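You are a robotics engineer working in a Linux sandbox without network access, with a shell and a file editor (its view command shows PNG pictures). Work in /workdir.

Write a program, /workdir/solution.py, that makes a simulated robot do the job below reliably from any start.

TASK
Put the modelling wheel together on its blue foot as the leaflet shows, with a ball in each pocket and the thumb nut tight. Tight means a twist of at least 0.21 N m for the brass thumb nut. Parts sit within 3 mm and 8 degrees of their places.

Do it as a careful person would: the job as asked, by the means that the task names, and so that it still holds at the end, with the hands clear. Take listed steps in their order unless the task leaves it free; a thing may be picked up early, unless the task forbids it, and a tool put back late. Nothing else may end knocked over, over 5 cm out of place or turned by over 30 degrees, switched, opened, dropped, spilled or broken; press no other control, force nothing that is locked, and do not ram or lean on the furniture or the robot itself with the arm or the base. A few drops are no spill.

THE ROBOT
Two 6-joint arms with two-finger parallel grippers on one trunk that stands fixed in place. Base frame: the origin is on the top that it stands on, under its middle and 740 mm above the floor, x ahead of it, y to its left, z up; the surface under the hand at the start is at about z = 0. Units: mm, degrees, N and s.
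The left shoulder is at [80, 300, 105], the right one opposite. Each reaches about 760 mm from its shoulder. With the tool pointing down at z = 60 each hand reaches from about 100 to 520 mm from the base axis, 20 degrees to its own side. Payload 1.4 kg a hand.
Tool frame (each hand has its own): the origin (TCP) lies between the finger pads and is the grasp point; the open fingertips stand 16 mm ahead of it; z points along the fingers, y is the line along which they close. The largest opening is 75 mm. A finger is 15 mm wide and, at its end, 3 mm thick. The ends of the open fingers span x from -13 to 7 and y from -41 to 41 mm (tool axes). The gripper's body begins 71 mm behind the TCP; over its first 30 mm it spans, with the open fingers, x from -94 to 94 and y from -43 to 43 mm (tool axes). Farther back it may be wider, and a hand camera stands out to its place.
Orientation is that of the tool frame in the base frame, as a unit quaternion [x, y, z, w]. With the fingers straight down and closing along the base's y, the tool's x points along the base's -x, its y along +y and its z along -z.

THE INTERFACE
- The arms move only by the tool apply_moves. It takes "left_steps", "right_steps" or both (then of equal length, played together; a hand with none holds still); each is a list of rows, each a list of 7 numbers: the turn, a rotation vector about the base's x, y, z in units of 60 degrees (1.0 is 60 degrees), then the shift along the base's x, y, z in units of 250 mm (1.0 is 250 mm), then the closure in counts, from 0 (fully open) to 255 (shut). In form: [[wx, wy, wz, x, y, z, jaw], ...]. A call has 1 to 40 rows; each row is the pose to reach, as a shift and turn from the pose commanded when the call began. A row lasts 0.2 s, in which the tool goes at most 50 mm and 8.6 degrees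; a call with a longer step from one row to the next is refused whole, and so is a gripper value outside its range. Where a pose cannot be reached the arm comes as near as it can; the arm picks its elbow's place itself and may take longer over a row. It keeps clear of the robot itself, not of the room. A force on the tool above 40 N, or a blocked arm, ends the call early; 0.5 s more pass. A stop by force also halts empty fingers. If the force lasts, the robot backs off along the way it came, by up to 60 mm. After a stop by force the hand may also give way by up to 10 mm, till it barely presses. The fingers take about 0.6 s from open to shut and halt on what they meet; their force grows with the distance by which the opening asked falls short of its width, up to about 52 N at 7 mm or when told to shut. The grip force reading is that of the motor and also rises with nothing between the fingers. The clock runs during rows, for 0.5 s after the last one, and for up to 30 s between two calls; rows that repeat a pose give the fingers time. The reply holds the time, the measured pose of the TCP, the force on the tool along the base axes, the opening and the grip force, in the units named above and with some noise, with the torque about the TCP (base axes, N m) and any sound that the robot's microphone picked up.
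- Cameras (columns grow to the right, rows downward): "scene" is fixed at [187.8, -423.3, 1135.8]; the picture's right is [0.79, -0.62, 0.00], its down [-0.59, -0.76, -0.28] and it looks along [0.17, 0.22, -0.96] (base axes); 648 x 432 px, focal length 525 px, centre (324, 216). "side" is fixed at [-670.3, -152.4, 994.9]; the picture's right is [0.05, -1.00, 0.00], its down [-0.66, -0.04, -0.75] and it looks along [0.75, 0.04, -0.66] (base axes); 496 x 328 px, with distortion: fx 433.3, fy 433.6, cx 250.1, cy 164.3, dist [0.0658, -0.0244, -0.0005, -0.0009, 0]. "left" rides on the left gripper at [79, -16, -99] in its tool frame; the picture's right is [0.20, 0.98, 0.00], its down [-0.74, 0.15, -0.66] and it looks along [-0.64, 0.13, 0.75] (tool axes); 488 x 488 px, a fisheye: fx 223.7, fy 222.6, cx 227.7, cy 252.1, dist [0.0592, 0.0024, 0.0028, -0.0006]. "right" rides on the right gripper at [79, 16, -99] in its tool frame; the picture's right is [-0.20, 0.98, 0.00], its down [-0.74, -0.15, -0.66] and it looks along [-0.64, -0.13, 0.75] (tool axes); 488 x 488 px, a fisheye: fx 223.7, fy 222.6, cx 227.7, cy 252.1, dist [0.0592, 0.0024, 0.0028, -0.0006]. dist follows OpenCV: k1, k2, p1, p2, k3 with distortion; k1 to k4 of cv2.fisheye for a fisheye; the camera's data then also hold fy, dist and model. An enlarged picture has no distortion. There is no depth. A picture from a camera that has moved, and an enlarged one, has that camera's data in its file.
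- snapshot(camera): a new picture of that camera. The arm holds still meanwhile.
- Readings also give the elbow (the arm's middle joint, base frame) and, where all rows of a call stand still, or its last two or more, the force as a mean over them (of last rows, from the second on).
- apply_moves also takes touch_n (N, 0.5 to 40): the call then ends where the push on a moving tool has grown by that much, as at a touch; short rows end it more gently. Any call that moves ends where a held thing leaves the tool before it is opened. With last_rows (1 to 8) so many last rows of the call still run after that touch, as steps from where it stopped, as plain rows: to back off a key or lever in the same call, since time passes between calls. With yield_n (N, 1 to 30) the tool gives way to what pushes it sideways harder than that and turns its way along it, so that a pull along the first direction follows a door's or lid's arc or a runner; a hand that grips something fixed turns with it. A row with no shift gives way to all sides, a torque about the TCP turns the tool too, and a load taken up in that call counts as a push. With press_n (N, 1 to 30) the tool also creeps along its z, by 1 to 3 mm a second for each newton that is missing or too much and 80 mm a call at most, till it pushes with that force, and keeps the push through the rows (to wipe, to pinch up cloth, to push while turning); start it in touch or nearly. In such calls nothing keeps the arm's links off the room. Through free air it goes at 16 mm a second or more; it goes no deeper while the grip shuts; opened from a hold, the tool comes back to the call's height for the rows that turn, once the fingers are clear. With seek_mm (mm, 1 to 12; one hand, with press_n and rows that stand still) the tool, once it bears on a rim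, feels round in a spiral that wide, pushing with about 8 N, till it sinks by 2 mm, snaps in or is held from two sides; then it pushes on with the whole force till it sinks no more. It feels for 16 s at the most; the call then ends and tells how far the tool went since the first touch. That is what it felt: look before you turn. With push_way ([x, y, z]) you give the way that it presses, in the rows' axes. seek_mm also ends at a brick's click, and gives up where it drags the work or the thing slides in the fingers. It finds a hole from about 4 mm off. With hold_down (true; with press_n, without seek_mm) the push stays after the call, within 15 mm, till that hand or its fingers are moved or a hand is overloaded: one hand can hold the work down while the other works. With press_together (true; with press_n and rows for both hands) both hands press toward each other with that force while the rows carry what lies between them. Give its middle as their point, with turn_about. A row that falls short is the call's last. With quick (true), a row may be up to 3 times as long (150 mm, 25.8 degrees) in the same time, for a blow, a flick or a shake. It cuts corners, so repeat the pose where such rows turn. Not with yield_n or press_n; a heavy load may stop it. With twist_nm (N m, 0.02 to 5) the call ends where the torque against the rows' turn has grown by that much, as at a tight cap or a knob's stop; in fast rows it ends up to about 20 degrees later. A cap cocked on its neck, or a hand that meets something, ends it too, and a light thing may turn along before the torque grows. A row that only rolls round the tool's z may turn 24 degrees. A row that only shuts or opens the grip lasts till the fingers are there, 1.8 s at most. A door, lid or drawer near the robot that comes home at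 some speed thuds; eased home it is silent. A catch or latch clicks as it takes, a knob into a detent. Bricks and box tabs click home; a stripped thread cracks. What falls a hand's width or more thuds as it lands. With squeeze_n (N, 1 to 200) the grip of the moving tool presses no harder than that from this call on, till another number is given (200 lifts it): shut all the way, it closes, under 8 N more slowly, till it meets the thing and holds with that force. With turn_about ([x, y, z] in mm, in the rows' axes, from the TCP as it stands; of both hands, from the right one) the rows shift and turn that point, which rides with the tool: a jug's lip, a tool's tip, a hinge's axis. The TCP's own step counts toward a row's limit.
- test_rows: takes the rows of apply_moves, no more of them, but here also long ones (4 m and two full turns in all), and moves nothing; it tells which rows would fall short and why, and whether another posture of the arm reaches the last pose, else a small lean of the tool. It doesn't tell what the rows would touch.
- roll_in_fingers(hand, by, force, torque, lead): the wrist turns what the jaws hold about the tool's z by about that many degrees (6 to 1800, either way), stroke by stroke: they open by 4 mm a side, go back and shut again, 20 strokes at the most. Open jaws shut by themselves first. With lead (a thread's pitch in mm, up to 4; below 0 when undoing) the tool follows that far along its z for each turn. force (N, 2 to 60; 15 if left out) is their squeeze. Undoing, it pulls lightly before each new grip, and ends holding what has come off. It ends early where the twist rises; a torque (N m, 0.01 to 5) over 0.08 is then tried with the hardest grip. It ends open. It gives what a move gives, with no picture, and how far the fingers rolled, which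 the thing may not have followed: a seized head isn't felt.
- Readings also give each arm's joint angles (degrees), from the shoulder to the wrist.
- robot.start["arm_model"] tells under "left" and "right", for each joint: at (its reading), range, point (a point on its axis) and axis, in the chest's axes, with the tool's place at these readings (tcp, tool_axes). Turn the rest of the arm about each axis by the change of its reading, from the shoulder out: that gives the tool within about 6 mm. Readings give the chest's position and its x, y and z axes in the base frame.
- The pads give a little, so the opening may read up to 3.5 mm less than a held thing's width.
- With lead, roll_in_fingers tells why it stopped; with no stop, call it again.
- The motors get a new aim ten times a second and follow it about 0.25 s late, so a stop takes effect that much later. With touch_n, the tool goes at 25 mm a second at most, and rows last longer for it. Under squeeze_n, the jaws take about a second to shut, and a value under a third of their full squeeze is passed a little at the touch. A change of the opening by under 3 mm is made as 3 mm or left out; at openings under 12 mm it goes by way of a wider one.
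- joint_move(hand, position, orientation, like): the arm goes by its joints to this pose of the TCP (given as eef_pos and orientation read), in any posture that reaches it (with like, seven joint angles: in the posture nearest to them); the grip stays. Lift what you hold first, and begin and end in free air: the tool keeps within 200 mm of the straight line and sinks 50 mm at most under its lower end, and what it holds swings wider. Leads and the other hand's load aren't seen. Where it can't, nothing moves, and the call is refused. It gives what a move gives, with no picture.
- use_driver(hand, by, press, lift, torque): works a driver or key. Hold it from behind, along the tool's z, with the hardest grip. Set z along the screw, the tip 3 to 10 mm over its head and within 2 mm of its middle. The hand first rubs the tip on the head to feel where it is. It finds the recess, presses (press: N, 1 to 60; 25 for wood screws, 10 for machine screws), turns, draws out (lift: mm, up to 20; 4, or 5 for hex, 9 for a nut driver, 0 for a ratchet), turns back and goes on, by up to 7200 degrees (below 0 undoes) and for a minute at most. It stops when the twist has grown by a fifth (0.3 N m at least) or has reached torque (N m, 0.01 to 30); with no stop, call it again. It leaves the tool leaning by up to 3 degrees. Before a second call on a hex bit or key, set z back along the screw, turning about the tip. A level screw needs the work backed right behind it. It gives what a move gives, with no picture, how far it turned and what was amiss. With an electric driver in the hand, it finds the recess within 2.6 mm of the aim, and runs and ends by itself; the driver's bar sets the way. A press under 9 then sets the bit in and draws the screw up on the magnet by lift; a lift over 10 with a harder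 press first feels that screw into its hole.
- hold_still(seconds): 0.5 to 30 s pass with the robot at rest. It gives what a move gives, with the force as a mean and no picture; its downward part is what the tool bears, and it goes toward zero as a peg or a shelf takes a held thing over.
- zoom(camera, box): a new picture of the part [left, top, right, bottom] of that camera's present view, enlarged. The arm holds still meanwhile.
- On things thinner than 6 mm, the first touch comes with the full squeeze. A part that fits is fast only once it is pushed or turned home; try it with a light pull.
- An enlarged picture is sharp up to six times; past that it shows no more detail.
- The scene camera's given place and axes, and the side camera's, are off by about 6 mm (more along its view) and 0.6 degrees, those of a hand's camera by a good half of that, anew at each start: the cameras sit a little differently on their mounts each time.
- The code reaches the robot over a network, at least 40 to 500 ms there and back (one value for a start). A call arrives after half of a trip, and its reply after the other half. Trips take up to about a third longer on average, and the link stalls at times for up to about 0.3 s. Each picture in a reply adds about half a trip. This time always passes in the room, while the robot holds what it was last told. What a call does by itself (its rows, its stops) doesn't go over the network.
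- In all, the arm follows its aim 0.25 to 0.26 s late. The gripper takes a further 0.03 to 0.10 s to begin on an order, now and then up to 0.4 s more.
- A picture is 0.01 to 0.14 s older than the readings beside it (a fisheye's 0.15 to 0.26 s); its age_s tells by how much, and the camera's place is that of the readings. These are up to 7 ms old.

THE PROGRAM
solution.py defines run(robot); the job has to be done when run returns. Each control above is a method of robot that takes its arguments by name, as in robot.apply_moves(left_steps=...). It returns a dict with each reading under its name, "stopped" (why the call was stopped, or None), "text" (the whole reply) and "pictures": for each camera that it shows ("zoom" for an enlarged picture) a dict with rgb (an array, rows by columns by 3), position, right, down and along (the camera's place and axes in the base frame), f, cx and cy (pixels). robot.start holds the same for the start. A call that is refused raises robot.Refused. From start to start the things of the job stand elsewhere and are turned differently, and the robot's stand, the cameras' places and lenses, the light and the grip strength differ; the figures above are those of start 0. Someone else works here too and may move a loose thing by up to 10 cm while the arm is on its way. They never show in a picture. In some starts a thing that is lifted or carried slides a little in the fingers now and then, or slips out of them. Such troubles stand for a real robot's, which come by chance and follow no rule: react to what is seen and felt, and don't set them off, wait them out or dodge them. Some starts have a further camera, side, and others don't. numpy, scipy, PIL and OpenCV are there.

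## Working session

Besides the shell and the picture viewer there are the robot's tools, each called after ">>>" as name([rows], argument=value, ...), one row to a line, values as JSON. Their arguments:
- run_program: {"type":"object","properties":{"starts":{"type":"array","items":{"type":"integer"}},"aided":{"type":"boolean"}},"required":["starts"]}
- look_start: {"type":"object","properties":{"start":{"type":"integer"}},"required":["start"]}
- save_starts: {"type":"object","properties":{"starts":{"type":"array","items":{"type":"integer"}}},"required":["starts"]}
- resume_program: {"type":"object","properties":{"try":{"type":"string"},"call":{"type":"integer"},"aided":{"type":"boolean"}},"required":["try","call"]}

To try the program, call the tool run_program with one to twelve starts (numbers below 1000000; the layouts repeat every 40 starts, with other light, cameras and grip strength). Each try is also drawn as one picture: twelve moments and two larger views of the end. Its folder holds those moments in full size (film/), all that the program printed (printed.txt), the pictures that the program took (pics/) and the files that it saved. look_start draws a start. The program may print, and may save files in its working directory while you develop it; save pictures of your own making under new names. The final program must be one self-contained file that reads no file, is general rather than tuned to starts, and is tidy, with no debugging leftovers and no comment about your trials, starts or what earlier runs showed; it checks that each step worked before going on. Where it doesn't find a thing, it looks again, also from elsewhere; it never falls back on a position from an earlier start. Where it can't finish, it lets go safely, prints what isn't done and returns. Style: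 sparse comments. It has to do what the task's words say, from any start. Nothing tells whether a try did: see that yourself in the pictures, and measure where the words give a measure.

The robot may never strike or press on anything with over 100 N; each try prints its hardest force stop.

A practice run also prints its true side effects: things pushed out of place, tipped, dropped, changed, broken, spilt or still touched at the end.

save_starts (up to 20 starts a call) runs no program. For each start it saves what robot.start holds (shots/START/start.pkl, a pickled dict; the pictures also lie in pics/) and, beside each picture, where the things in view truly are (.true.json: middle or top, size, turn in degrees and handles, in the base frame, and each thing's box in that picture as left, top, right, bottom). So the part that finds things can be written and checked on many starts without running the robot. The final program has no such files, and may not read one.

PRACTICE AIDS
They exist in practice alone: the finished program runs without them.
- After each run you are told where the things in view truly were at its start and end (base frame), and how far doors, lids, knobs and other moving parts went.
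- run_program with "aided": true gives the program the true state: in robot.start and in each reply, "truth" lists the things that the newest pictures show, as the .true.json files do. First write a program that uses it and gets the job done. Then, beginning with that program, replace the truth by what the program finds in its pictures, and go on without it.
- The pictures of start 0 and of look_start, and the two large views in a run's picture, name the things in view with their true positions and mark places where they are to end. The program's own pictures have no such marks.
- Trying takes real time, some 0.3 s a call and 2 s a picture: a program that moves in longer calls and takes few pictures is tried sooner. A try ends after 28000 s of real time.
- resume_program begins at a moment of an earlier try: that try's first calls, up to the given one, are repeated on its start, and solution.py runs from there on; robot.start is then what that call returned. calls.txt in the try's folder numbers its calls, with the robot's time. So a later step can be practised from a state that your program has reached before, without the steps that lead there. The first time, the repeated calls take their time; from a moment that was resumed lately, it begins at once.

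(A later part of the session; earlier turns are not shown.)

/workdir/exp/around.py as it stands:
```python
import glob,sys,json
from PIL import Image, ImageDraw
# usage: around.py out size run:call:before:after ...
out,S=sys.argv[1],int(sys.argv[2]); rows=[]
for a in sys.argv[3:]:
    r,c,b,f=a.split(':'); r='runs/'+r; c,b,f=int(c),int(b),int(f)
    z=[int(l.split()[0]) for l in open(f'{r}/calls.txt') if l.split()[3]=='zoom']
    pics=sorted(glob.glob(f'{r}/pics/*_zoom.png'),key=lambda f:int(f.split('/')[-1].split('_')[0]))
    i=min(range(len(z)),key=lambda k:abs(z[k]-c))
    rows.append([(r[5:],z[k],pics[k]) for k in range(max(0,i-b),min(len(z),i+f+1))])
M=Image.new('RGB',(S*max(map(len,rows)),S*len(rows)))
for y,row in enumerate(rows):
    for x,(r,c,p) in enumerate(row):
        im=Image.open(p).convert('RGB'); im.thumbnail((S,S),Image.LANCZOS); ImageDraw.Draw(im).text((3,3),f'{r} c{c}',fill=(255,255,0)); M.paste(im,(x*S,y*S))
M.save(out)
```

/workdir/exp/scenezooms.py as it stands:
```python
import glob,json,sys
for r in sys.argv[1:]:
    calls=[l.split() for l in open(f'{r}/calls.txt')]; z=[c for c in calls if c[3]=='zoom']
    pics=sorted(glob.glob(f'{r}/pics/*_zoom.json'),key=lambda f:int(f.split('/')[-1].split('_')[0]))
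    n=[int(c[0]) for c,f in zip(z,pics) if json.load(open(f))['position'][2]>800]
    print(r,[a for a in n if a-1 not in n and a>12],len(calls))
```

>>> run_program(starts=[400,403,406,409,412,414,418,421,426,431,433,435])

```text
start 400: the program ran to its end; ended at 869 s after 430 calls; force stops 0; side effects: none; picture: runs/041_start400/film.png
truly, at the start (base frame, mm): brass ball cage middle [304.0, 71.0, 24.0], turned -45.0 degrees; steel ball middle [340.0, -77.0, 10.0], turned 160.0 degrees; steel ball middle [169.0, -83.0, 10.0], turned 144.0 degrees; steel ball middle [486.0, -21.0, 10.0], turned -29.0 degrees; steel ball middle [398.0, 5.0, 10.0], turned -108.0 degrees; steel ball middle [88.0, 131.0, 10.0], turned -120.0 degrees; steel ball middle [141.0, 205.0, 10.0], turned 101.0 degrees; aluminium turning plate middle [575.0, -229.0, 12.0], turned -78.0 degrees; steel collar middle [199.0, 195.0, 13.0], turned -134.0 degrees; round plywood top middle [689.0, -452.0, 48.0], turned 169.0 degrees; brass thumb nut middle [107.0, -114.0, 6.0], turned -71.0 degrees; iron wheel foot middle [361.0, -177.0, 44.0], turned -45.0 degrees; bearing board middle [244.0, 64.0, 13.0], turned -45.0 degrees; leaflet middle [560.0, 92.0, 133.0], turned -43.0 degrees
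truly, at the end (base frame, mm): brass ball cage middle [361.0, -176.0, 32.0], turned -97.0 degrees; steel ball middle [405.0, -182.0, 32.0], turned 81.0 degrees; steel ball middle [344.0, -135.0, 32.0], turned 113.0 degrees; steel ball middle [378.0, -217.0, 32.0], turned -62.0 degrees; steel ball middle [388.0, -142.0, 32.0], turned -144.0 degrees; steel ball middle [334.0, -212.0, 32.0], turned 137.0 degrees; steel ball middle [317.0, -171.0, 32.0], turned 125.0 degrees; aluminium turning plate middle [361.0, -176.0, 54.0], turned -78.0 degrees; steel collar middle [361.0, -177.0, 70.0], turned -110.0 degrees; round plywood top middle [361.0, -176.0, 97.0], turned -160.0 degrees; brass thumb nut middle [361.0, -177.0, 81.0], turned -145.0 degrees; iron wheel foot middle [361.0, -177.0, 44.0], turned -45.0 degrees
The wheel is assembled; the twist on the nut read 0.42 N m.

start 403: the program ran to its end; ended at 788 s after 423 calls; force stops 0; side effects: none; picture: runs/041_start403/film.png
truly, at the start (base frame, mm): brass ball cage middle [339.0, 35.0, 24.0], turned -45.0 degrees; steel ball middle [273.0, 102.0, 24.0], turned -40.0 degrees; steel ball middle [185.0, 155.0, 10.0], turned -121.0 degrees; steel ball middle [571.0, -69.0, 10.0], turned 127.0 degrees; steel ball middle [95.0, 31.0, 10.0], turned 36.0 degrees; steel ball middle [398.0, -67.0, 10.0], turned 55.0 degrees; steel ball middle [169.0, -121.0, 10.0], turned -96.0 degrees; aluminium turning plate middle [484.0, -360.0, 12.0], turned 140.0 degrees; steel collar middle [466.0, -107.0, 5.0], turned 159.0 degrees; round plywood top middle [776.0, -403.0, 48.0], turned -141.0 degrees; brass thumb nut middle [260.0, 185.0, 14.0], turned 41.0 degrees; iron wheel foot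 middle [396.0, -212.0, 44.0], turned -45.0 degrees; bearing board middle [279.0, 28.0, 13.0], turned -45.0 degrees; leaflet middle [627.0, 78.0, 133.0], turned -40.0 degrees
truly, at the end (base frame, mm): brass ball cage middle [396.0, -212.0, 32.0], turned -81.0 degrees; steel ball middle [368.0, -178.0, 32.0], turned -44.0 degrees; steel ball middle [353.0, -219.0, 32.0], turned 135.0 degrees; steel ball middle [412.0, -172.0, 32.0], turned 117.0 degrees; steel ball middle [380.0, -253.0, 32.0], turned 3.0 degrees; steel ball middle [439.0, -206.0, 32.0], turned 23.0 degrees; steel ball middle [423.0, -247.0, 32.0], turned -151.0 degrees; aluminium turning plate middle [396.0, -212.0, 54.0], turned 138.0 degrees; steel collar middle [396.0, -212.0, 70.0], turned 117.0 degrees; round plywood top middle [396.0, -212.0, 97.0], turned -125.0 degrees; brass thumb nut middle [396.0, -212.0, 81.0], turned -26.0 degrees
The wheel is assembled; the twist on the nut read 0.43 N m.

start 406: the program ran to its end; ended at 807 s after 403 calls; force stops 0; side effects: none; picture: runs/041_start406/film.png
truly, at the start (base frame, mm): brass ball cage middle [415.0, 35.0, 24.0], turned -90.0 degrees; steel ball middle [212.0, 103.0, 10.0], turned -55.0 degrees; steel ball middle [495.0, -90.0, 10.0], turned 172.0 degrees; steel ball middle [214.0, -3.0, 10.0], turned -132.0 degrees; steel ball middle [437.0, 183.0, 24.0], turned 14.0 degrees; steel ball middle [435.0, -180.0, 10.0], turned 123.0 degrees; steel ball middle [279.0, 309.0, 10.0], turned -41.0 degrees; aluminium turning plate middle [235.0, -376.0, 12.0], turned 105.0 degrees; steel collar middle [314.0, 256.0, 5.0], turned 104.0 degrees; round plywood top middle [514.0, -505.0, 48.0], turned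 -46.0 degrees; brass thumb nut middle [159.0, -55.0, 6.0], turned 71.0 degrees; iron wheel foot middle [280.0, -180.0, 44.0], turned -90.0 degrees; bearing board middle [368.0, 72.0, 13.0], turned -90.0 degrees; leaflet middle [651.0, -91.0, 133.0], turned -90.0 degrees
truly, at the end (base frame, mm): brass ball cage middle [280.0, -180.0, 32.0], turned -110.0 degrees; steel ball middle [287.0, -223.0, 32.0], turned -110.0 degrees; steel ball middle [273.0, -136.0, 32.0], turned 165.0 degrees; steel ball middle [321.0, -195.0, 32.0], turned 160.0 degrees; steel ball middle [239.0, -164.0, 32.0], turned -34.0 degrees; steel ball middle [314.0, -151.0, 32.0], turned 104.0 degrees; steel ball middle [246.0, -207.0, 32.0], turned -158.0 degrees; aluminium turning plate middle [280.0, -180.0, 54.0], turned 138.0 degrees; steel collar middle [280.0, -180.0, 70.0], turned 55.0 degrees; round plywood top middle [280.0, -180.0, 97.0], turned 13.0 degrees; brass thumb nut middle [280.0, -180.0, 81.0], turned 14.0 degrees; lid middle [260.0, 880.0, 106.0], turned -90.0 degrees; iron wheel foot middle [280.0, -180.0, 44.0], turned -90.0 degrees; clay slip tub middle [260.0, 880.0, 54.0], turned -90.0 degrees
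The wheel is assembled; the twist on the nut read 0.37 N m.

start 409: the program ran to its end; ended at 849 s after 433 calls; force stops 0; side effects: none; picture: runs/041_start409/film.png
truly, at the start (base frame, mm): brass ball cage middle [415.0, 35.0, 24.0], turned -90.0 degrees; steel ball middle [231.0, 85.0, 10.0], turned 150.0 degrees; steel ball middle [188.0, 91.0, 10.0], turned -2.0 degrees; steel ball middle [332.0, 223.0, 10.0], turned 51.0 degrees; steel ball middle [416.0, -222.0, 10.0], turned 103.0 degrees; steel ball middle [393.0, -147.0, 10.0], turned -170.0 degrees; steel ball middle [489.0, -261.0, 10.0], turned -45.0 degrees; aluminium turning plate middle [209.0, -429.0, 12.0], turned 67.0 degrees; steel collar middle [421.0, -88.0, 5.0], turned 1.0 degrees; round plywood top middle [485.0, -572.0, 48.0], turned 139.0 degrees; brass thumb nut middle [399.0, 176.0, 20.0], turned 124.0 degrees; iron wheel foot middle [280.0, -180.0, 44.0], turned -90.0 degrees; bearing board middle [368.0, 72.0, 13.0], turned -90.0 degrees; leaflet middle [657.0, -179.0, 133.0], turned -93.0 degrees
truly, at the end (base frame, mm): brass ball cage middle [280.0, -180.0, 32.0], turned -109.0 degrees; steel ball middle [288.0, -224.0, 32.0], turned 152.0 degrees; steel ball middle [240.0, -165.0, 32.0], turned 5.0 degrees; steel ball middle [246.0, -209.0, 32.0], turned 4.0 degrees; steel ball middle [322.0, -195.0, 32.0], turned 119.0 degrees; steel ball middle [314.0, -152.0, 32.0], turned -160.0 degrees; steel ball middle [273.0, -137.0, 32.0], turned 0.0 degrees; aluminium turning plate middle [280.0, -180.0, 54.0], turned 129.0 degrees; steel collar middle [280.0, -180.0, 70.0], turned -19.0 degrees; round plywood top middle [280.0, -180.0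, 97.0], turned -148.0 degrees; brass thumb nut middle [280.0, -180.0, 81.0], turned -22.0 degrees; lid middle [260.0, 880.0, 106.0], turned -90.0 degrees; clay slip tub middle [260.0, 880.0, 54.0], turned -90.0 degrees
The wheel is assembled; the twist on the nut read 0.43 N m.

start 412: the program ran to its end; ended at 845 s after 415 calls; force stops 0; side effects: none; picture: runs/041_start412/film.png
truly, at the start (base frame, mm): brass ball cage middle [269.0, 106.0, 24.0], turned -45.0 degrees; steel ball middle [218.0, -16.0, 24.0], turned -16.0 degrees; steel ball middle [23.0, 100.0, 10.0], turned -8.0 degrees; steel ball middle [151.0, 227.0, 10.0], turned -179.0 degrees; steel ball middle [44.0, 170.0, 10.0], turned -47.0 degrees; steel ball middle [137.0, -81.0, 10.0], turned -134.0 degrees; steel ball middle [523.0, -44.0, 10.0], turned 169.0 degrees; aluminium turning plate middle [440.0, -330.0, 12.0], turned 44.0 degrees; steel collar middle [491.0, 26.0, 5.0], turned 41.0 degrees; round plywood top middle [759.0, -300.0, 48.0], turned -3.0 degrees; brass thumb nut middle [405.0, -42.0, 6.0], turned -131.0 degrees; iron wheel foot middle [325.0, -141.0, 44.0], turned -45.0 degrees; bearing board middle [209.0, 99.0, 13.0], turned -45.0 degrees; leaflet middle [535.0, 175.0, 133.0], turned -43.0 degrees
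truly, at the end (base frame, mm): brass ball cage middle [326.0, -141.0, 32.0], turned -96.0 degrees; steel ball middle [351.0, -106.0, 32.0], turned -41.0 degrees; steel ball middle [343.0, -182.0, 32.0], turned -114.0 degrees; steel ball middle [282.0, -136.0, 32.0], turned 37.0 degrees; steel ball middle [300.0, -176.0, 32.0], turned -140.0 degrees; steel ball middle [370.0, -146.0, 32.0], turned -179.0 degrees; steel ball middle [308.0, -101.0, 32.0], turned 129.0 degrees; aluminium turning plate middle [326.0, -141.0, 54.0], turned 75.0 degrees; steel collar middle [325.0, -141.0, 70.0], turned 24.0 degrees; round plywood top middle [326.0, -141.0, 97.0], turned 23.0 degrees; brass thumb nut middle [325.0, -141.0, 81.0], turned -157.0 degrees; bearing board middle [209.0, 99.0, 13.0], turned -45.0 degrees; iron wheel foot middle [325.0, -141.0, 44.0], turned -45.0 degrees
The wheel is assembled; the twist on the nut read 0.44 N m.

start 414: the program ran to its end; ended at 796 s after 406 calls; force stops 0; side effects: none; picture: runs/041_start414/film.png
truly, at the start (base frame, mm): brass ball cage middle [418.0, 50.0, 24.0], turned -93.0 degrees; steel ball middle [259.0, -74.0, 10.0], turned -164.0 degrees; steel ball middle [331.0, 2.0, 24.0], turned 92.0 degrees; steel ball middle [306.0, -61.0, 10.0], turned 144.0 degrees; steel ball middle [213.0, 160.0, 10.0], turned -9.0 degrees; steel ball middle [427.0, -38.0, 10.0], turned -170.0 degrees; steel ball middle [205.0, 102.0, 10.0], turned 161.0 degrees; aluminium turning plate middle [295.0, -348.0, 12.0], turned -178.0 degrees; steel collar middle [456.0, -135.0, 5.0], turned 66.0 degrees; round plywood top middle [398.0, -595.0, 48.0], turned -89.0 degrees; brass thumb nut middle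 [193.0, 4.0, 6.0], turned -5.0 degrees; iron wheel foot middle [280.0, -180.0, 44.0], turned -90.0 degrees; leaflet middle [621.0, -203.0, 133.0], turned -88.0 degrees; bearing board middle [373.0, 90.0, 13.0], turned -93.0 degrees
truly, at the end (base frame, mm): brass ball cage middle [280.0, -180.0, 32.0], turned -113.0 degrees; steel ball middle [316.0, -154.0, 32.0], turned -166.0 degrees; steel ball middle [276.0, -137.0, 32.0], turned 119.0 degrees; steel ball middle [321.0, -198.0, 32.0], turned 127.0 degrees; steel ball middle [245.0, -206.0, 32.0], turned -35.0 degrees; steel ball middle [285.0, -223.0, 32.0], turned 85.0 degrees; steel ball middle [240.0, -162.0, 32.0], turned 150.0 degrees; aluminium turning plate middle [280.0, -180.0, 54.0], turned -153.0 degrees; steel collar middle [280.0, -180.0, 70.0], turned -11.0 degrees; round plywood top middle [280.0, -180.0, 97.0], turned -17.0 degrees; brass thumb nut middle [280.0, -180.0, 81.0], turned -67.0 degrees; lid middle [260.0, 880.0, 106.0], turned -90.0 degrees; clay slip tub middle [260.0, 880.0, 54.0], turned -90.0 degrees
The wheel is assembled; the twist on the nut read 0.58 N m.

start 418: the program ran to its end; ended at 768 s after 396 calls; force stops 0; side effects: none; picture: runs/041_start418/film.png
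truly, at the start (base frame, mm): brass ball cage middle [437.0, 28.0, 24.0], turned -84.0 degrees; steel ball middle [378.0, 216.0, 10.0], turned -133.0 degrees; steel ball middle [300.0, -84.0, 10.0], turned 116.0 degrees; steel ball middle [285.0, 6.0, 24.0], turned -94.0 degrees; steel ball middle [440.0, -134.0, 10.0], turned -173.0 degrees; steel ball middle [482.0, -125.0, 10.0], turned 158.0 degrees; steel ball middle [204.0, -35.0, 10.0], turned 124.0 degrees; aluminium turning plate middle [243.0, -387.0, 12.0], turned 7.0 degrees; steel collar middle [115.0, 108.0, 5.0], turned 92.0 degrees; round plywood top middle [478.0, -535.0, 48.0], turned -155.0 degrees; brass thumb nut middle [454.0, 146.0, 20.0], turned -167.0 degrees; iron wheel foot middle [280.0, -180.0, 44.0], turned -90.0 degrees; bearing board middle [385.0, 60.0, 13.0], turned -84.0 degrees; leaflet middle [639.0, -149.0, 133.0], turned -90.0 degrees
truly, at the end (base frame, mm): brass ball cage middle [280.0, -180.0, 32.0], turned -96.0 degrees; steel ball middle [255.0, -216.0, 32.0], turned 137.0 degrees; steel ball middle [306.0, -145.0, 32.0], turned 34.0 degrees; steel ball middle [298.0, -220.0, 32.0], turned -126.0 degrees; steel ball middle [262.0, -140.0, 32.0], turned -173.0 degrees; steel ball middle [236.0, -175.0, 32.0], turned 140.0 degrees; steel ball middle [324.0, -185.0, 32.0], turned 85.0 degrees; aluminium turning plate middle [280.0, -180.0, 54.0], turned 42.0 degrees; steel collar middle [280.0, -180.0, 70.0], turned 7.0 degrees; round plywood top middle [281.0, -180.0, 97.0], turned -92.0 degrees; brass thumb nut middle [280.0, -180.0, 81.0], turned 162.0 degrees; lid middle [260.0, 880.0, 106.0], turned -90.0 degrees; clay slip tub middle [260.0, 880.0, 54.0],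 turned -90.0 degrees
The wheel is assembled; the twist on the nut read 0.37 N m.

start 421: the program ran to its end; ended at 790 s after 465 calls; force stops 0; side effects: none; picture: runs/041_start421/film.png
truly, at the start (base frame, mm): brass ball cage middle [358.0, 46.0, 24.0], turned -46.0 degrees; steel ball middle [387.0, -71.0, 10.0], turned -28.0 degrees; steel ball middle [166.0, -97.0, 10.0], turned 135.0 degrees; steel ball middle [411.0, -356.0, 10.0], turned -20.0 degrees; steel ball middle [300.0, -79.0, 24.0], turned -4.0 degrees; steel ball middle [233.0, -148.0, 10.0], turned 54.0 degrees; steel ball middle [192.0, 178.0, 10.0], turned 148.0 degrees; aluminium turning plate middle [520.0, -462.0, 12.0], turned -125.0 degrees; steel collar middle [231.0, 74.0, 19.0], turned -129.0 degrees; round plywood top middle [741.0, -355.0, 48.0], turned -54.0 degrees; brass thumb nut middle [533.0, -61.0, 6.0], turned -104.0 degrees; iron wheel foot middle [396.0, -212.0, 44.0], turned -45.0 degrees; bearing board middle [298.0, 39.0, 13.0], turned -46.0 degrees; leaflet middle [638.0, 61.0, 133.0], turned -50.0 degrees
truly, at the end (base frame, mm): brass ball cage middle [396.0, -212.0, 32.0], turned -95.0 degrees; steel ball middle [440.0, -216.0, 32.0], turned 16.0 degrees; steel ball middle [414.0, -252.0, 32.0], turned -40.0 degrees; steel ball middle [353.0, -207.0, 32.0], turned 73.0 degrees; aluminium turning plate middle [396.0, -212.0, 54.0], turned -119.0 degrees; steel collar middle [396.0, -212.0, 70.0], turned 146.0 degrees; round plywood top middle [396.0, -212.0, 97.0], turned -47.0 degrees; brass thumb nut middle [396.0, -212.0, 81.0], turned -150.0 degrees
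The wheel is assembled; the twist on the nut read 0.45 N m.

start 426: the program ran to its end; ended at 757 s after 399 calls; force stops 0; side effects: none; picture: runs/041_start426/film.png
truly, at the start (base frame, mm): brass ball cage middle [339.0, 35.0, 24.0], turned -45.0 degrees; steel ball middle [119.0, 88.0, 10.0], turned -133.0 degrees; steel ball middle [485.0, 4.0, 10.0], turned 16.0 degrees; steel ball middle [263.0, -195.0, 10.0], turned 66.0 degrees; steel ball middle [186.0, 172.0, 10.0], turned 175.0 degrees; steel ball middle [193.0, -100.0, 10.0], turned 133.0 degrees; steel ball middle [477.0, -76.0, 10.0], turned 90.0 degrees; aluminium turning plate middle [490.0, -430.0, 12.0], turned -176.0 degrees; steel collar middle [249.0, -125.0, 13.0], turned -36.0 degrees; round plywood top middle [795.0, -364.0, 48.0], turned -45.0 degrees; brass thumb nut middle [260.0, 124.0, 20.0], turned -137.0 degrees; iron wheel foot middle [396.0, -212.0, 44.0], turned -45.0 degrees; bearing board middle [279.0, 28.0, 13.0], turned -45.0 degrees; leaflet middle [661.0, 61.0, 133.0], turned -46.0 degrees
truly, at the end (base frame, mm): brass ball cage middle [397.0, -212.0, 32.0], turned -96.0 degrees; steel ball middle [370.0, -248.0, 32.0], turned 115.0 degrees; steel ball middle [379.0, -171.0, 32.0], turned -61.0 degrees; steel ball middle [440.0, -218.0, 32.0], turned 36.0 degrees; steel ball middle [353.0, -207.0, 32.0], turned 87.0 degrees; steel ball middle [414.0, -253.0, 32.0], turned 82.0 degrees; steel ball middle [423.0, -177.0, 32.0], turned 58.0 degrees; steel collar middle [396.0, -212.0, 70.0], turned 87.0 degrees; round plywood top middle [396.0, -212.0, 97.0], turned -34.0 degrees; brass thumb nut middle [396.0, -212.0, 81.0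], turned 150.0 degrees; iron wheel foot middle [396.0, -212.0, 44.0], turned -45.0 degrees
The wheel is assembled; the twist on the nut read 0.58 N m.

start 431: the program ran to its end; ended at 853 s after 417 calls; force stops 0; side effects: none; picture: runs/041_start431/film.png
truly, at the start (base frame, mm): brass ball cage middle [308.0, 55.0, 24.0], turned -48.0 degrees; steel ball middle [131.0, 119.0, 24.0], turned 102.0 degrees; steel ball middle [138.0, -35.0, 10.0], turned 62.0 degrees; steel ball middle [341.0, 150.0, 10.0], turned -180.0 degrees; steel ball middle [255.0, 200.0, 24.0], turned 26.0 degrees; steel ball middle [393.0, 3.0, 10.0], turned -141.0 degrees; steel ball middle [72.0, 72.0, 24.0], turned -12.0 degrees; aluminium turning plate middle [511.0, -249.0, 12.0], turned 144.0 degrees; steel collar middle [330.0, 225.0, 5.0], turned -27.0 degrees; round plywood top middle [796.0, -328.0, 48.0], turned 90.0 degrees; brass thumb nut middle [44.0, -157.0, 6.0], turned -140.0 degrees; iron wheel foot middle [325.0, -141.0, 44.0], turned -45.0 degrees; bearing board middle [209.0, 99.0, 13.0], turned -45.0 degrees; leaflet middle [582.0, 102.0, 133.0], turned -48.0 degrees
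truly, at the end (base frame, mm): brass ball cage middle [325.0, -141.0, 32.0], turned -81.0 degrees; steel ball middle [297.0, -107.0, 32.0], turned 94.0 degrees; steel ball middle [353.0, -176.0, 32.0], turned 167.0 degrees; steel ball middle [282.0, -148.0, 32.0], turned -49.0 degrees; steel ball middle [368.0, -135.0, 32.0], turned -165.0 degrees; steel ball middle [309.0, -182.0, 32.0], turned -127.0 degrees; aluminium turning plate middle [325.0, -141.0, 54.0], turned 160.0 degrees; steel collar middle [325.0, -141.0, 70.0], turned -109.0 degrees; round plywood top middle [325.0, -141.0, 97.0], turned 116.0 degrees; brass thumb nut middle [325.0, -141.0, 81.0], turned -109.0 degrees; bearing board middle [208.0, 99.0, 13.0], turned -45.0 degrees
The wheel is assembled; the twist on the nut read 0.38 N m.

start 433: the program ran to its end; ended at 685 s after 393 calls; force stops 0; side effects: none; picture: runs/041_start433/film.png
truly, at the start (base frame, mm): brass ball cage middle [339.0, 35.0, 24.0], turned -45.0 degrees; steel ball middle [106.0, 48.0, 10.0], turned 4.0 degrees; steel ball middle [519.0, -88.0, 10.0], turned -65.0 degrees; steel ball middle [269.0, 139.0, 24.0], turned 37.0 degrees; steel ball middle [361.0, -85.0, 10.0], turned 111.0 degrees; steel ball middle [148.0, 107.0, 10.0], turned -1.0 degrees; steel ball middle [200.0, -161.0, 10.0], turned -55.0 degrees; aluminium turning plate middle [375.0, -459.0, 12.0], turned 79.0 degrees; steel collar middle [304.0, -99.0, 19.0], turned -164.0 degrees; round plywood top middle [735.0, -451.0, 48.0], turned 78.0 degrees; brass thumb nut middle [197.0, -16.0, 20.0], turned 0.0 degrees; iron wheel foot middle [396.0, -212.0, 44.0], turned -45.0 degrees; bearing board middle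 [279.0, 28.0, 13.0], turned -45.0 degrees; leaflet middle [624.0, 40.0, 133.0], turned -48.0 degrees
truly, at the end (base frame, mm): brass ball cage middle [396.0, -212.0, 32.0], turned -81.0 degrees; steel ball middle [369.0, -177.0, 32.0], turned -75.0 degrees; steel ball middle [413.0, -172.0, 32.0], turned 54.0 degrees; steel ball middle [381.0, -253.0, 32.0], turned -24.0 degrees; steel ball middle [439.0, -206.0, 32.0], turned 117.0 degrees; steel ball middle [354.0, -219.0, 32.0], turned -72.0 degrees; steel ball middle [424.0, -247.0, 32.0], turned -29.0 degrees; aluminium turning plate middle [396.0, -212.0, 54.0], turned 112.0 degrees; steel collar middle [396.0, -212.0, 70.0], turned 146.0 degrees; round plywood top middle [396.0, -212.0, 97.0], turned 108.0 degrees; brass thumb nut middle [396.0, -212.0, 81.0], turned -76.0 degrees; iron wheel foot middle [396.0, -212.0, 44.0], turned -45.0 degrees
The wheel is assembled; the twist on the nut read 0.39 N m.

start 435: the program ran to its end; ended at 747 s after 379 calls; force stops 0; side effects: none; picture: runs/041_start435/film.png
truly, at the start (base frame, mm): brass ball cage middle [313.0, 7.0, 24.0], turned -42.0 degrees; steel ball middle [475.0, -92.0, 10.0], turned 110.0 degrees; steel ball middle [184.0, 16.0, 24.0], turned 36.0 degrees; steel ball middle [285.0, -107.0, 24.0], turned 62.0 degrees; steel ball middle [340.0, -173.0, 10.0], turned -157.0 degrees; steel ball middle [219.0, 103.0, 24.0], turned 134.0 degrees; steel ball middle [186.0, -175.0, 10.0], turned 98.0 degrees; aluminium turning plate middle [584.0, -412.0, 12.0], turned -53.0 degrees; steel collar middle [469.0, -164.0, 5.0], turned -157.0 degrees; round plywood top middle [781.0, -571.0, 48.0], turned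 -88.0 degrees; brass thumb nut middle [278.0, 122.0, 20.0], turned 32.0 degrees; iron wheel foot middle [396.0, -283.0, 44.0], turned -45.0 degrees; bearing board middle [254.0, -3.0, 13.0], turned -42.0 degrees; leaflet middle [644.0, -2.0, 133.0], turned -44.0 degrees
truly, at the end (base frame, mm): brass ball cage middle [396.0, -283.0, 32.0], turned -96.0 degrees; steel ball middle [414.0, -323.0, 32.0], turned 96.0 degrees; steel ball middle [370.0, -318.0, 32.0], turned -73.0 degrees; steel ball middle [423.0, -247.0, 32.0], turned 115.0 degrees; steel ball middle [440.0, -287.0, 32.0], turned 119.0 degrees; steel ball middle [353.0, -278.0, 32.0], turned 39.0 degrees; steel ball middle [379.0, -242.0, 32.0], turned 66.0 degrees; aluminium turning plate middle [396.0, -283.0, 54.0], turned -56.0 degrees; steel collar middle [396.0, -283.0, 70.0], turned 160.0 degrees; round plywood top middle [397.0, -282.0, 97.0], turned -66.0 degrees; brass thumb nut middle [396.0, -283.0, 81.0], turned -51.0 degrees
The wheel is assembled; the twist on the nut read 0.38 N m.
```

```bash
cd /workdir; python exp/scenezooms.py runs/041_*; python exp/around.py tmp/chk.png 170 041_start421:185:6:1 041_start421:215:6:1 041_start431:175:6:1 041_start426:380:3:4
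```

```text
runs/041_start400 [196, 230] 430
runs/041_start403 [234] 423
runs/041_start406 [157] 403
runs/041_start409 [232, 282] 433
runs/041_start412 [150, 356, 385] 415
runs/041_start414 [206] 406
runs/041_start418 [178] 396
runs/041_start421 [119] 465
runs/041_start426 [] 399
runs/041_start431 [224] 417
runs/041_start433 [] 393
runs/041_start435 [339] 379
```

View /workdir/tmp/chk.png

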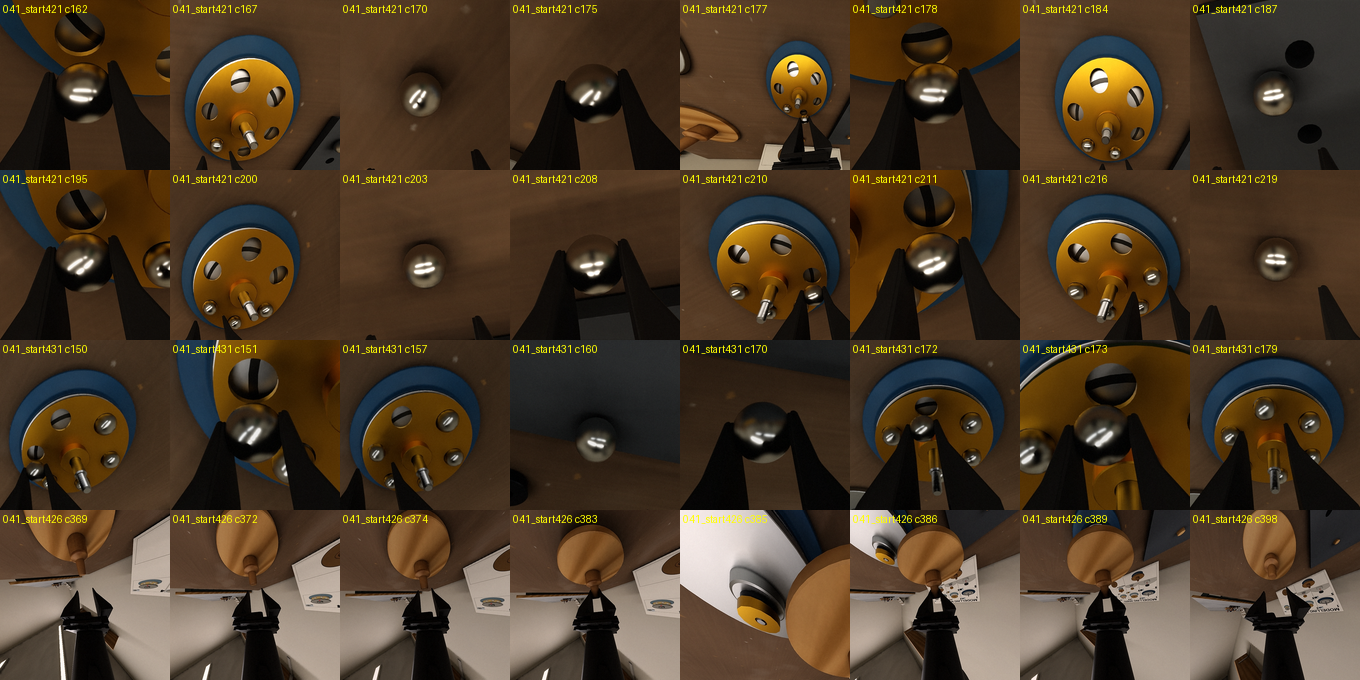

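```bash
cd /workdir && python exp/around.py tmp/chk.png 210 041_start421:252:2:3 041_start431:182:2:3 041_start400:196:3:2 041_start400:230:3:2 041_start403:234:3:2 041_start406:157:3:2 041_start409:232:3:2 041_start409:282:3:2; python exp/around.py tmp/chk2.png 210 041_start412:150:3:2 041_start412:356:3:2 041_start412:385:3:2 041_start414:206:3:2 041_start418:178:3:2 041_start421:119:3:2 041_start431:224:3:2 041_start435:339:3:2
for a in 400:196 400:230 403:234 406:157 409:232 409:282 412:150 412:356 412:385 414:206 418:178 421:119 431:224 435:339; do s=${a%:*}; c=${a#*:}; echo -n "$a  "; awk -v c=$c '{if($1>=c-8 && $1<=c) printf "%s%s(%.1f) ", $1, substr($4,1,1), $2-p; p=$2}' runs/041_start$s/calls.txt; echo; done
```

```text
400:196  188a(1.1) 189a(1.2) 190a(1.2) 191a(1.5) 192a(1.6) 193a(1.4) 194a(2.3) 195a(5.6) 196z(0.3) 
400:230  222a(2.1) 223a(2.0) 224a(1.3) 225a(2.0) 226a(2.5) 227a(1.3) 228z(0.2) 229a(13.0) 230z(0.3) 
403:234  226a(1.4) 227a(1.6) 228a(1.0) 229a(1.8) 230a(1.9) 231a(1.2) 232z(0.1) 233a(16.6) 234z(0.1) 
406:157  149z(1.0) 150a(1.9) 151a(1.2) 152a(1.2) 153a(1.3) 154a(1.6) 155z(0.3) 156a(15.2) 157z(0.3) 
409:232  224a(1.5) 225a(1.7) 226a(1.4) 227a(1.9) 228a(1.8) 229a(1.3) 230z(0.3) 231a(14.3) 232z(0.3) 
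409:282  274a(1.1) 275a(1.1) 276a(1.5) 277a(1.8) 278z(0.2) 279a(2.2) 280a(1.3) 281a(6.7) 282z(0.3) 
412:150  142z(1.0) 143a(1.9) 144a(1.2) 145a(1.3) 146a(1.6) 147z(0.3) 148a(15.4) 149a(4.6) 150z(0.3) 
412:356  348a(1.6) 349a(4.3) 350a(1.4) 351z(0.2) 352a(4.5) 353a(1.3) 354z(0.3) 355a(6.2) 356z(0.4) 
412:385  377a(1.8) 378a(2.6) 379a(1.6) 380a(1.8) 381z(0.3) 382a(3.1) 383a(1.4) 384a(6.2) 385z(0.4) 
414:206  198a(2.0) 199a(1.4) 200z(0.3) 201a(5.5) 202a(1.7) 203z(0.3) 204a(5.7) 205a(6.8) 206z(0.4) 
418:178  170a(4.4) 171a(1.4) 172z(0.3) 173a(6.2) 174a(1.4) 175z(0.3) 176a(3.0) 177a(4.3) 178z(0.4) 
421:119  111a(1.1) 112a(1.0) 113a(1.1) 114a(1.2) 115a(1.4) 116a(1.4) 117a(2.9) 118a(6.8) 119z(0.3) 
431:224  216a(1.2) 217a(1.4) 218a(1.3) 219a(1.2) 220a(1.7) 221a(1.6) 222a(3.7) 223a(8.6) 224z(0.4) 
435:339  331a(1.4) 332z(0.2) 333a(2.6) 334a(1.8) 335a(2.1) 336a(3.8) 337a(1.3) 338a(7.3) 339z(0.3) 
```

View /workdir/tmp/chk.png

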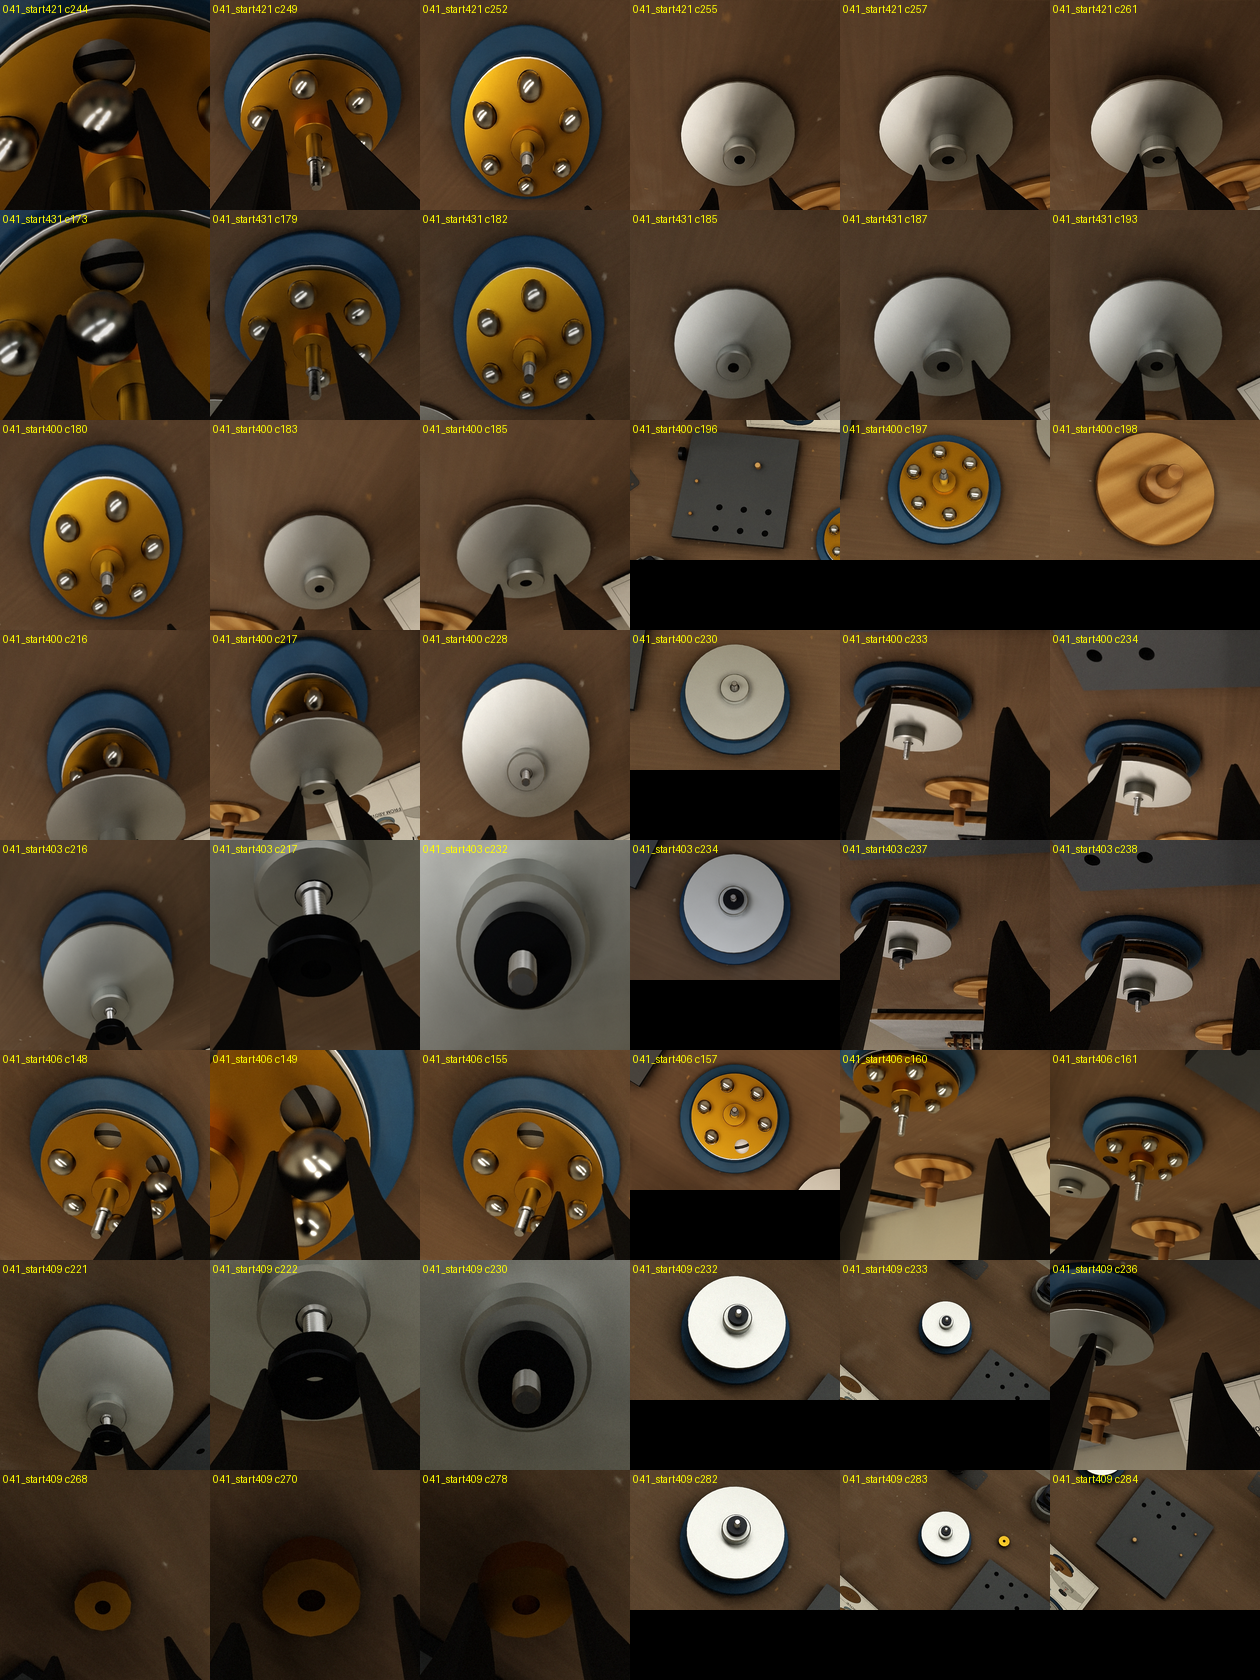

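View /workdir/tmp/chk2.png

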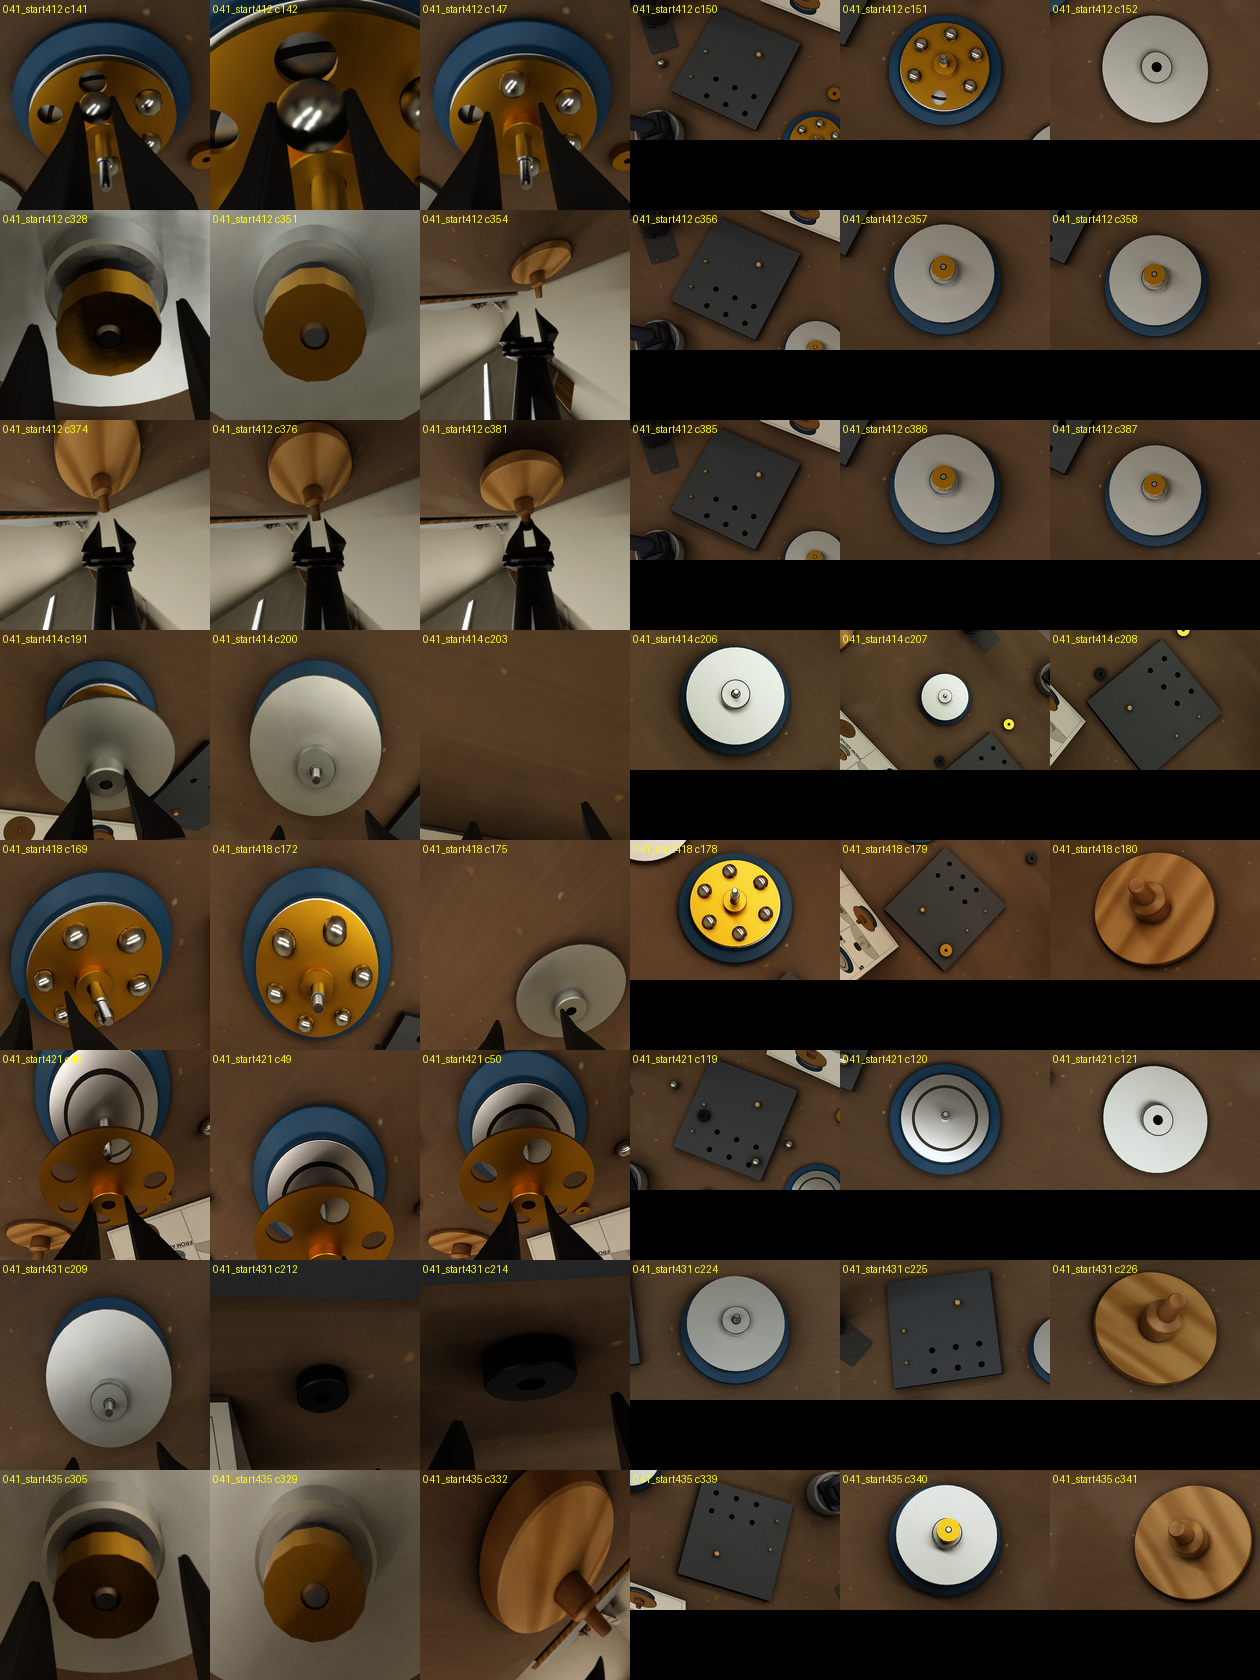

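```bash
cd /workdir; cmp solution.py tmp/solution_v3.py && cmp solution.py runs/041_start400/solution.py && cat > solution.py <<'P'
def run(robot):
    s = robot.start
    print({k: v for k, v in s.items() if k == "stopped" or "opening" in k or k.endswith("_force") or "sound" in k})
    print([l[:200] for l in str(s.get("text")).splitlines() if not l.startswith(("left_", "right_", "chest", "clock"))][:6])
P
```

```text
(no output)
```

>>> resume_program(try="041_start400", call=192)

```text
start 400: the program ran to its end; ended at 368 s after 0 calls; force stops 0; side effects: none; picture: runs/042_start400/film.png
truly, at the start (base frame, mm): brass ball cage middle [304.0, 71.0, 24.0], turned -45.0 degrees; steel ball middle [340.0, -77.0, 10.0], turned 160.0 degrees; steel ball middle [169.0, -83.0, 10.0], turned 144.0 degrees; steel ball middle [486.0, -21.0, 10.0], turned -29.0 degrees; steel ball middle [398.0, 5.0, 10.0], turned -108.0 degrees; steel ball middle [88.0, 131.0, 10.0], turned -120.0 degrees; steel ball middle [141.0, 205.0, 10.0], turned 101.0 degrees; aluminium turning plate middle [575.0, -229.0, 12.0], turned -78.0 degrees; steel collar middle [199.0, 195.0, 13.0], turned -134.0 degrees; round plywood top middle [689.0, -452.0, 48.0], turned 169.0 degrees; brass thumb nut middle [107.0, -114.0, 6.0], turned -71.0 degrees; iron wheel foot middle [361.0, -177.0, 44.0], turned -45.0 degrees; bearing board middle [244.0, 64.0, 13.0], turned -45.0 degrees; leaflet middle [560.0, 92.0, 133.0], turned -43.0 degrees
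truly, at the end (base frame, mm): brass ball cage middle [361.0, -176.0, 32.0], turned -90.0 degrees; steel ball middle [405.0, -177.0, 32.0], turned 83.0 degrees; steel ball middle [339.0, -138.0, 32.0], turned 115.0 degrees; steel ball middle [383.0, -215.0, 32.0], turned -65.0 degrees; steel ball middle [383.0, -138.0, 32.0], turned -148.0 degrees; steel ball middle [339.0, -215.0, 32.0], turned 141.0 degrees; steel ball middle [317.0, -177.0, 32.0], turned 122.0 degrees; aluminium turning plate middle [570.0, -231.0, 12.0], turned -77.0 degrees; steel collar middle [199.0, 195.0, 13.0], turned -134.0 degrees; round plywood top middle [689.0, -452.0, 48.0], turned 169.0 degrees; brass thumb nut middle [107.0, -114.0, 6.0], turned -71.0 degrees; iron wheel foot middle [361.0, -177.0, 44.0], turned -45.0 degrees; leaflet middle [560.0, 92.0, 133.0], turned -43.0 degrees; bearing board middle [244.0, 64.0, 13.0], turned -45.0 degrees
{'stopped': 'stopped in row 5 (right hand): the held thing left the tool; the commanded pose is now the measured one', 'left_force': [0.6, -0.6, -0.3], 'left_opening': 74.9, 'left_gripper_force': 0.1, 'right_force': [1.7, 0.3, 0.0], 'right_opening': 0.0, 'right_gripper_force': 39.7}
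["right joints allow a turn about the tool's z of: [120.0, -120.0]", 'stopped in row 5 (right hand): the held thing left the tool; the commanded pose is now the measured one']
```

>>> resume_program(try="041_start412", call=382)

```text
start 412: the program ran to its end; ended at 782 s after 0 calls; force stops 0; side effects: none; picture: runs/043_start412/film.png
truly, at the start (base frame, mm): brass ball cage middle [269.0, 106.0, 24.0], turned -45.0 degrees; steel ball middle [218.0, -16.0, 24.0], turned -16.0 degrees; steel ball middle [23.0, 100.0, 10.0], turned -8.0 degrees; steel ball middle [151.0, 227.0, 10.0], turned -179.0 degrees; steel ball middle [44.0, 170.0, 10.0], turned -47.0 degrees; steel ball middle [137.0, -81.0, 10.0], turned -134.0 degrees; steel ball middle [523.0, -44.0, 10.0], turned 169.0 degrees; aluminium turning plate middle [440.0, -330.0, 12.0], turned 44.0 degrees; steel collar middle [491.0, 26.0, 5.0], turned 41.0 degrees; round plywood top middle [759.0, -300.0, 48.0], turned -3.0 degrees; brass thumb nut middle [405.0, -42.0, 6.0], turned -131.0 degrees; iron wheel foot middle [325.0, -141.0, 44.0], turned -45.0 degrees; bearing board middle [209.0, 99.0, 13.0], turned -45.0 degrees; leaflet middle [535.0, 175.0, 133.0], turned -43.0 degrees
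truly, at the end (base frame, mm): brass ball cage middle [326.0, -141.0, 32.0], turned -96.0 degrees; steel ball middle [351.0, -106.0, 32.0], turned -41.0 degrees; steel ball middle [343.0, -182.0, 32.0], turned -114.0 degrees; steel ball middle [282.0, -136.0, 32.0], turned 37.0 degrees; steel ball middle [300.0, -176.0, 32.0], turned -140.0 degrees; steel ball middle [370.0, -146.0, 32.0], turned -179.0 degrees; steel ball middle [308.0, -101.0, 32.0], turned 129.0 degrees; aluminium turning plate middle [326.0, -141.0, 54.0], turned 75.0 degrees; steel collar middle [325.0, -141.0, 70.0], turned 24.0 degrees; round plywood top middle [702.0, -213.0, 48.0], turned -4.0 degrees; brass thumb nut middle [325.0, -141.0, 81.0], turned -157.0 degrees; leaflet middle [535.0, 175.0, 133.0], turned -43.0 degrees; iron wheel foot middle [325.0, -141.0, 44.0], turned -45.0 degrees; bearing board middle [209.0, 99.0, 13.0], turned -45.0 degrees
{'stopped': 'stopped in row 6 (right hand): the held thing left the tool; the commanded pose is now the measured one', 'left_force': [-0.1, 0.3, -0.2], 'left_opening': 45.9, 'left_gripper_force': 0.0, 'right_force': [0.3, 0.2, -0.3], 'right_opening': 0.0, 'right_gripper_force': 40.0}
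["right joints allow a turn about the tool's z of: [110.0, -120.0]", 'stopped in row 6 (right hand): the held thing left the tool; the commanded pose is now the measured one']
```

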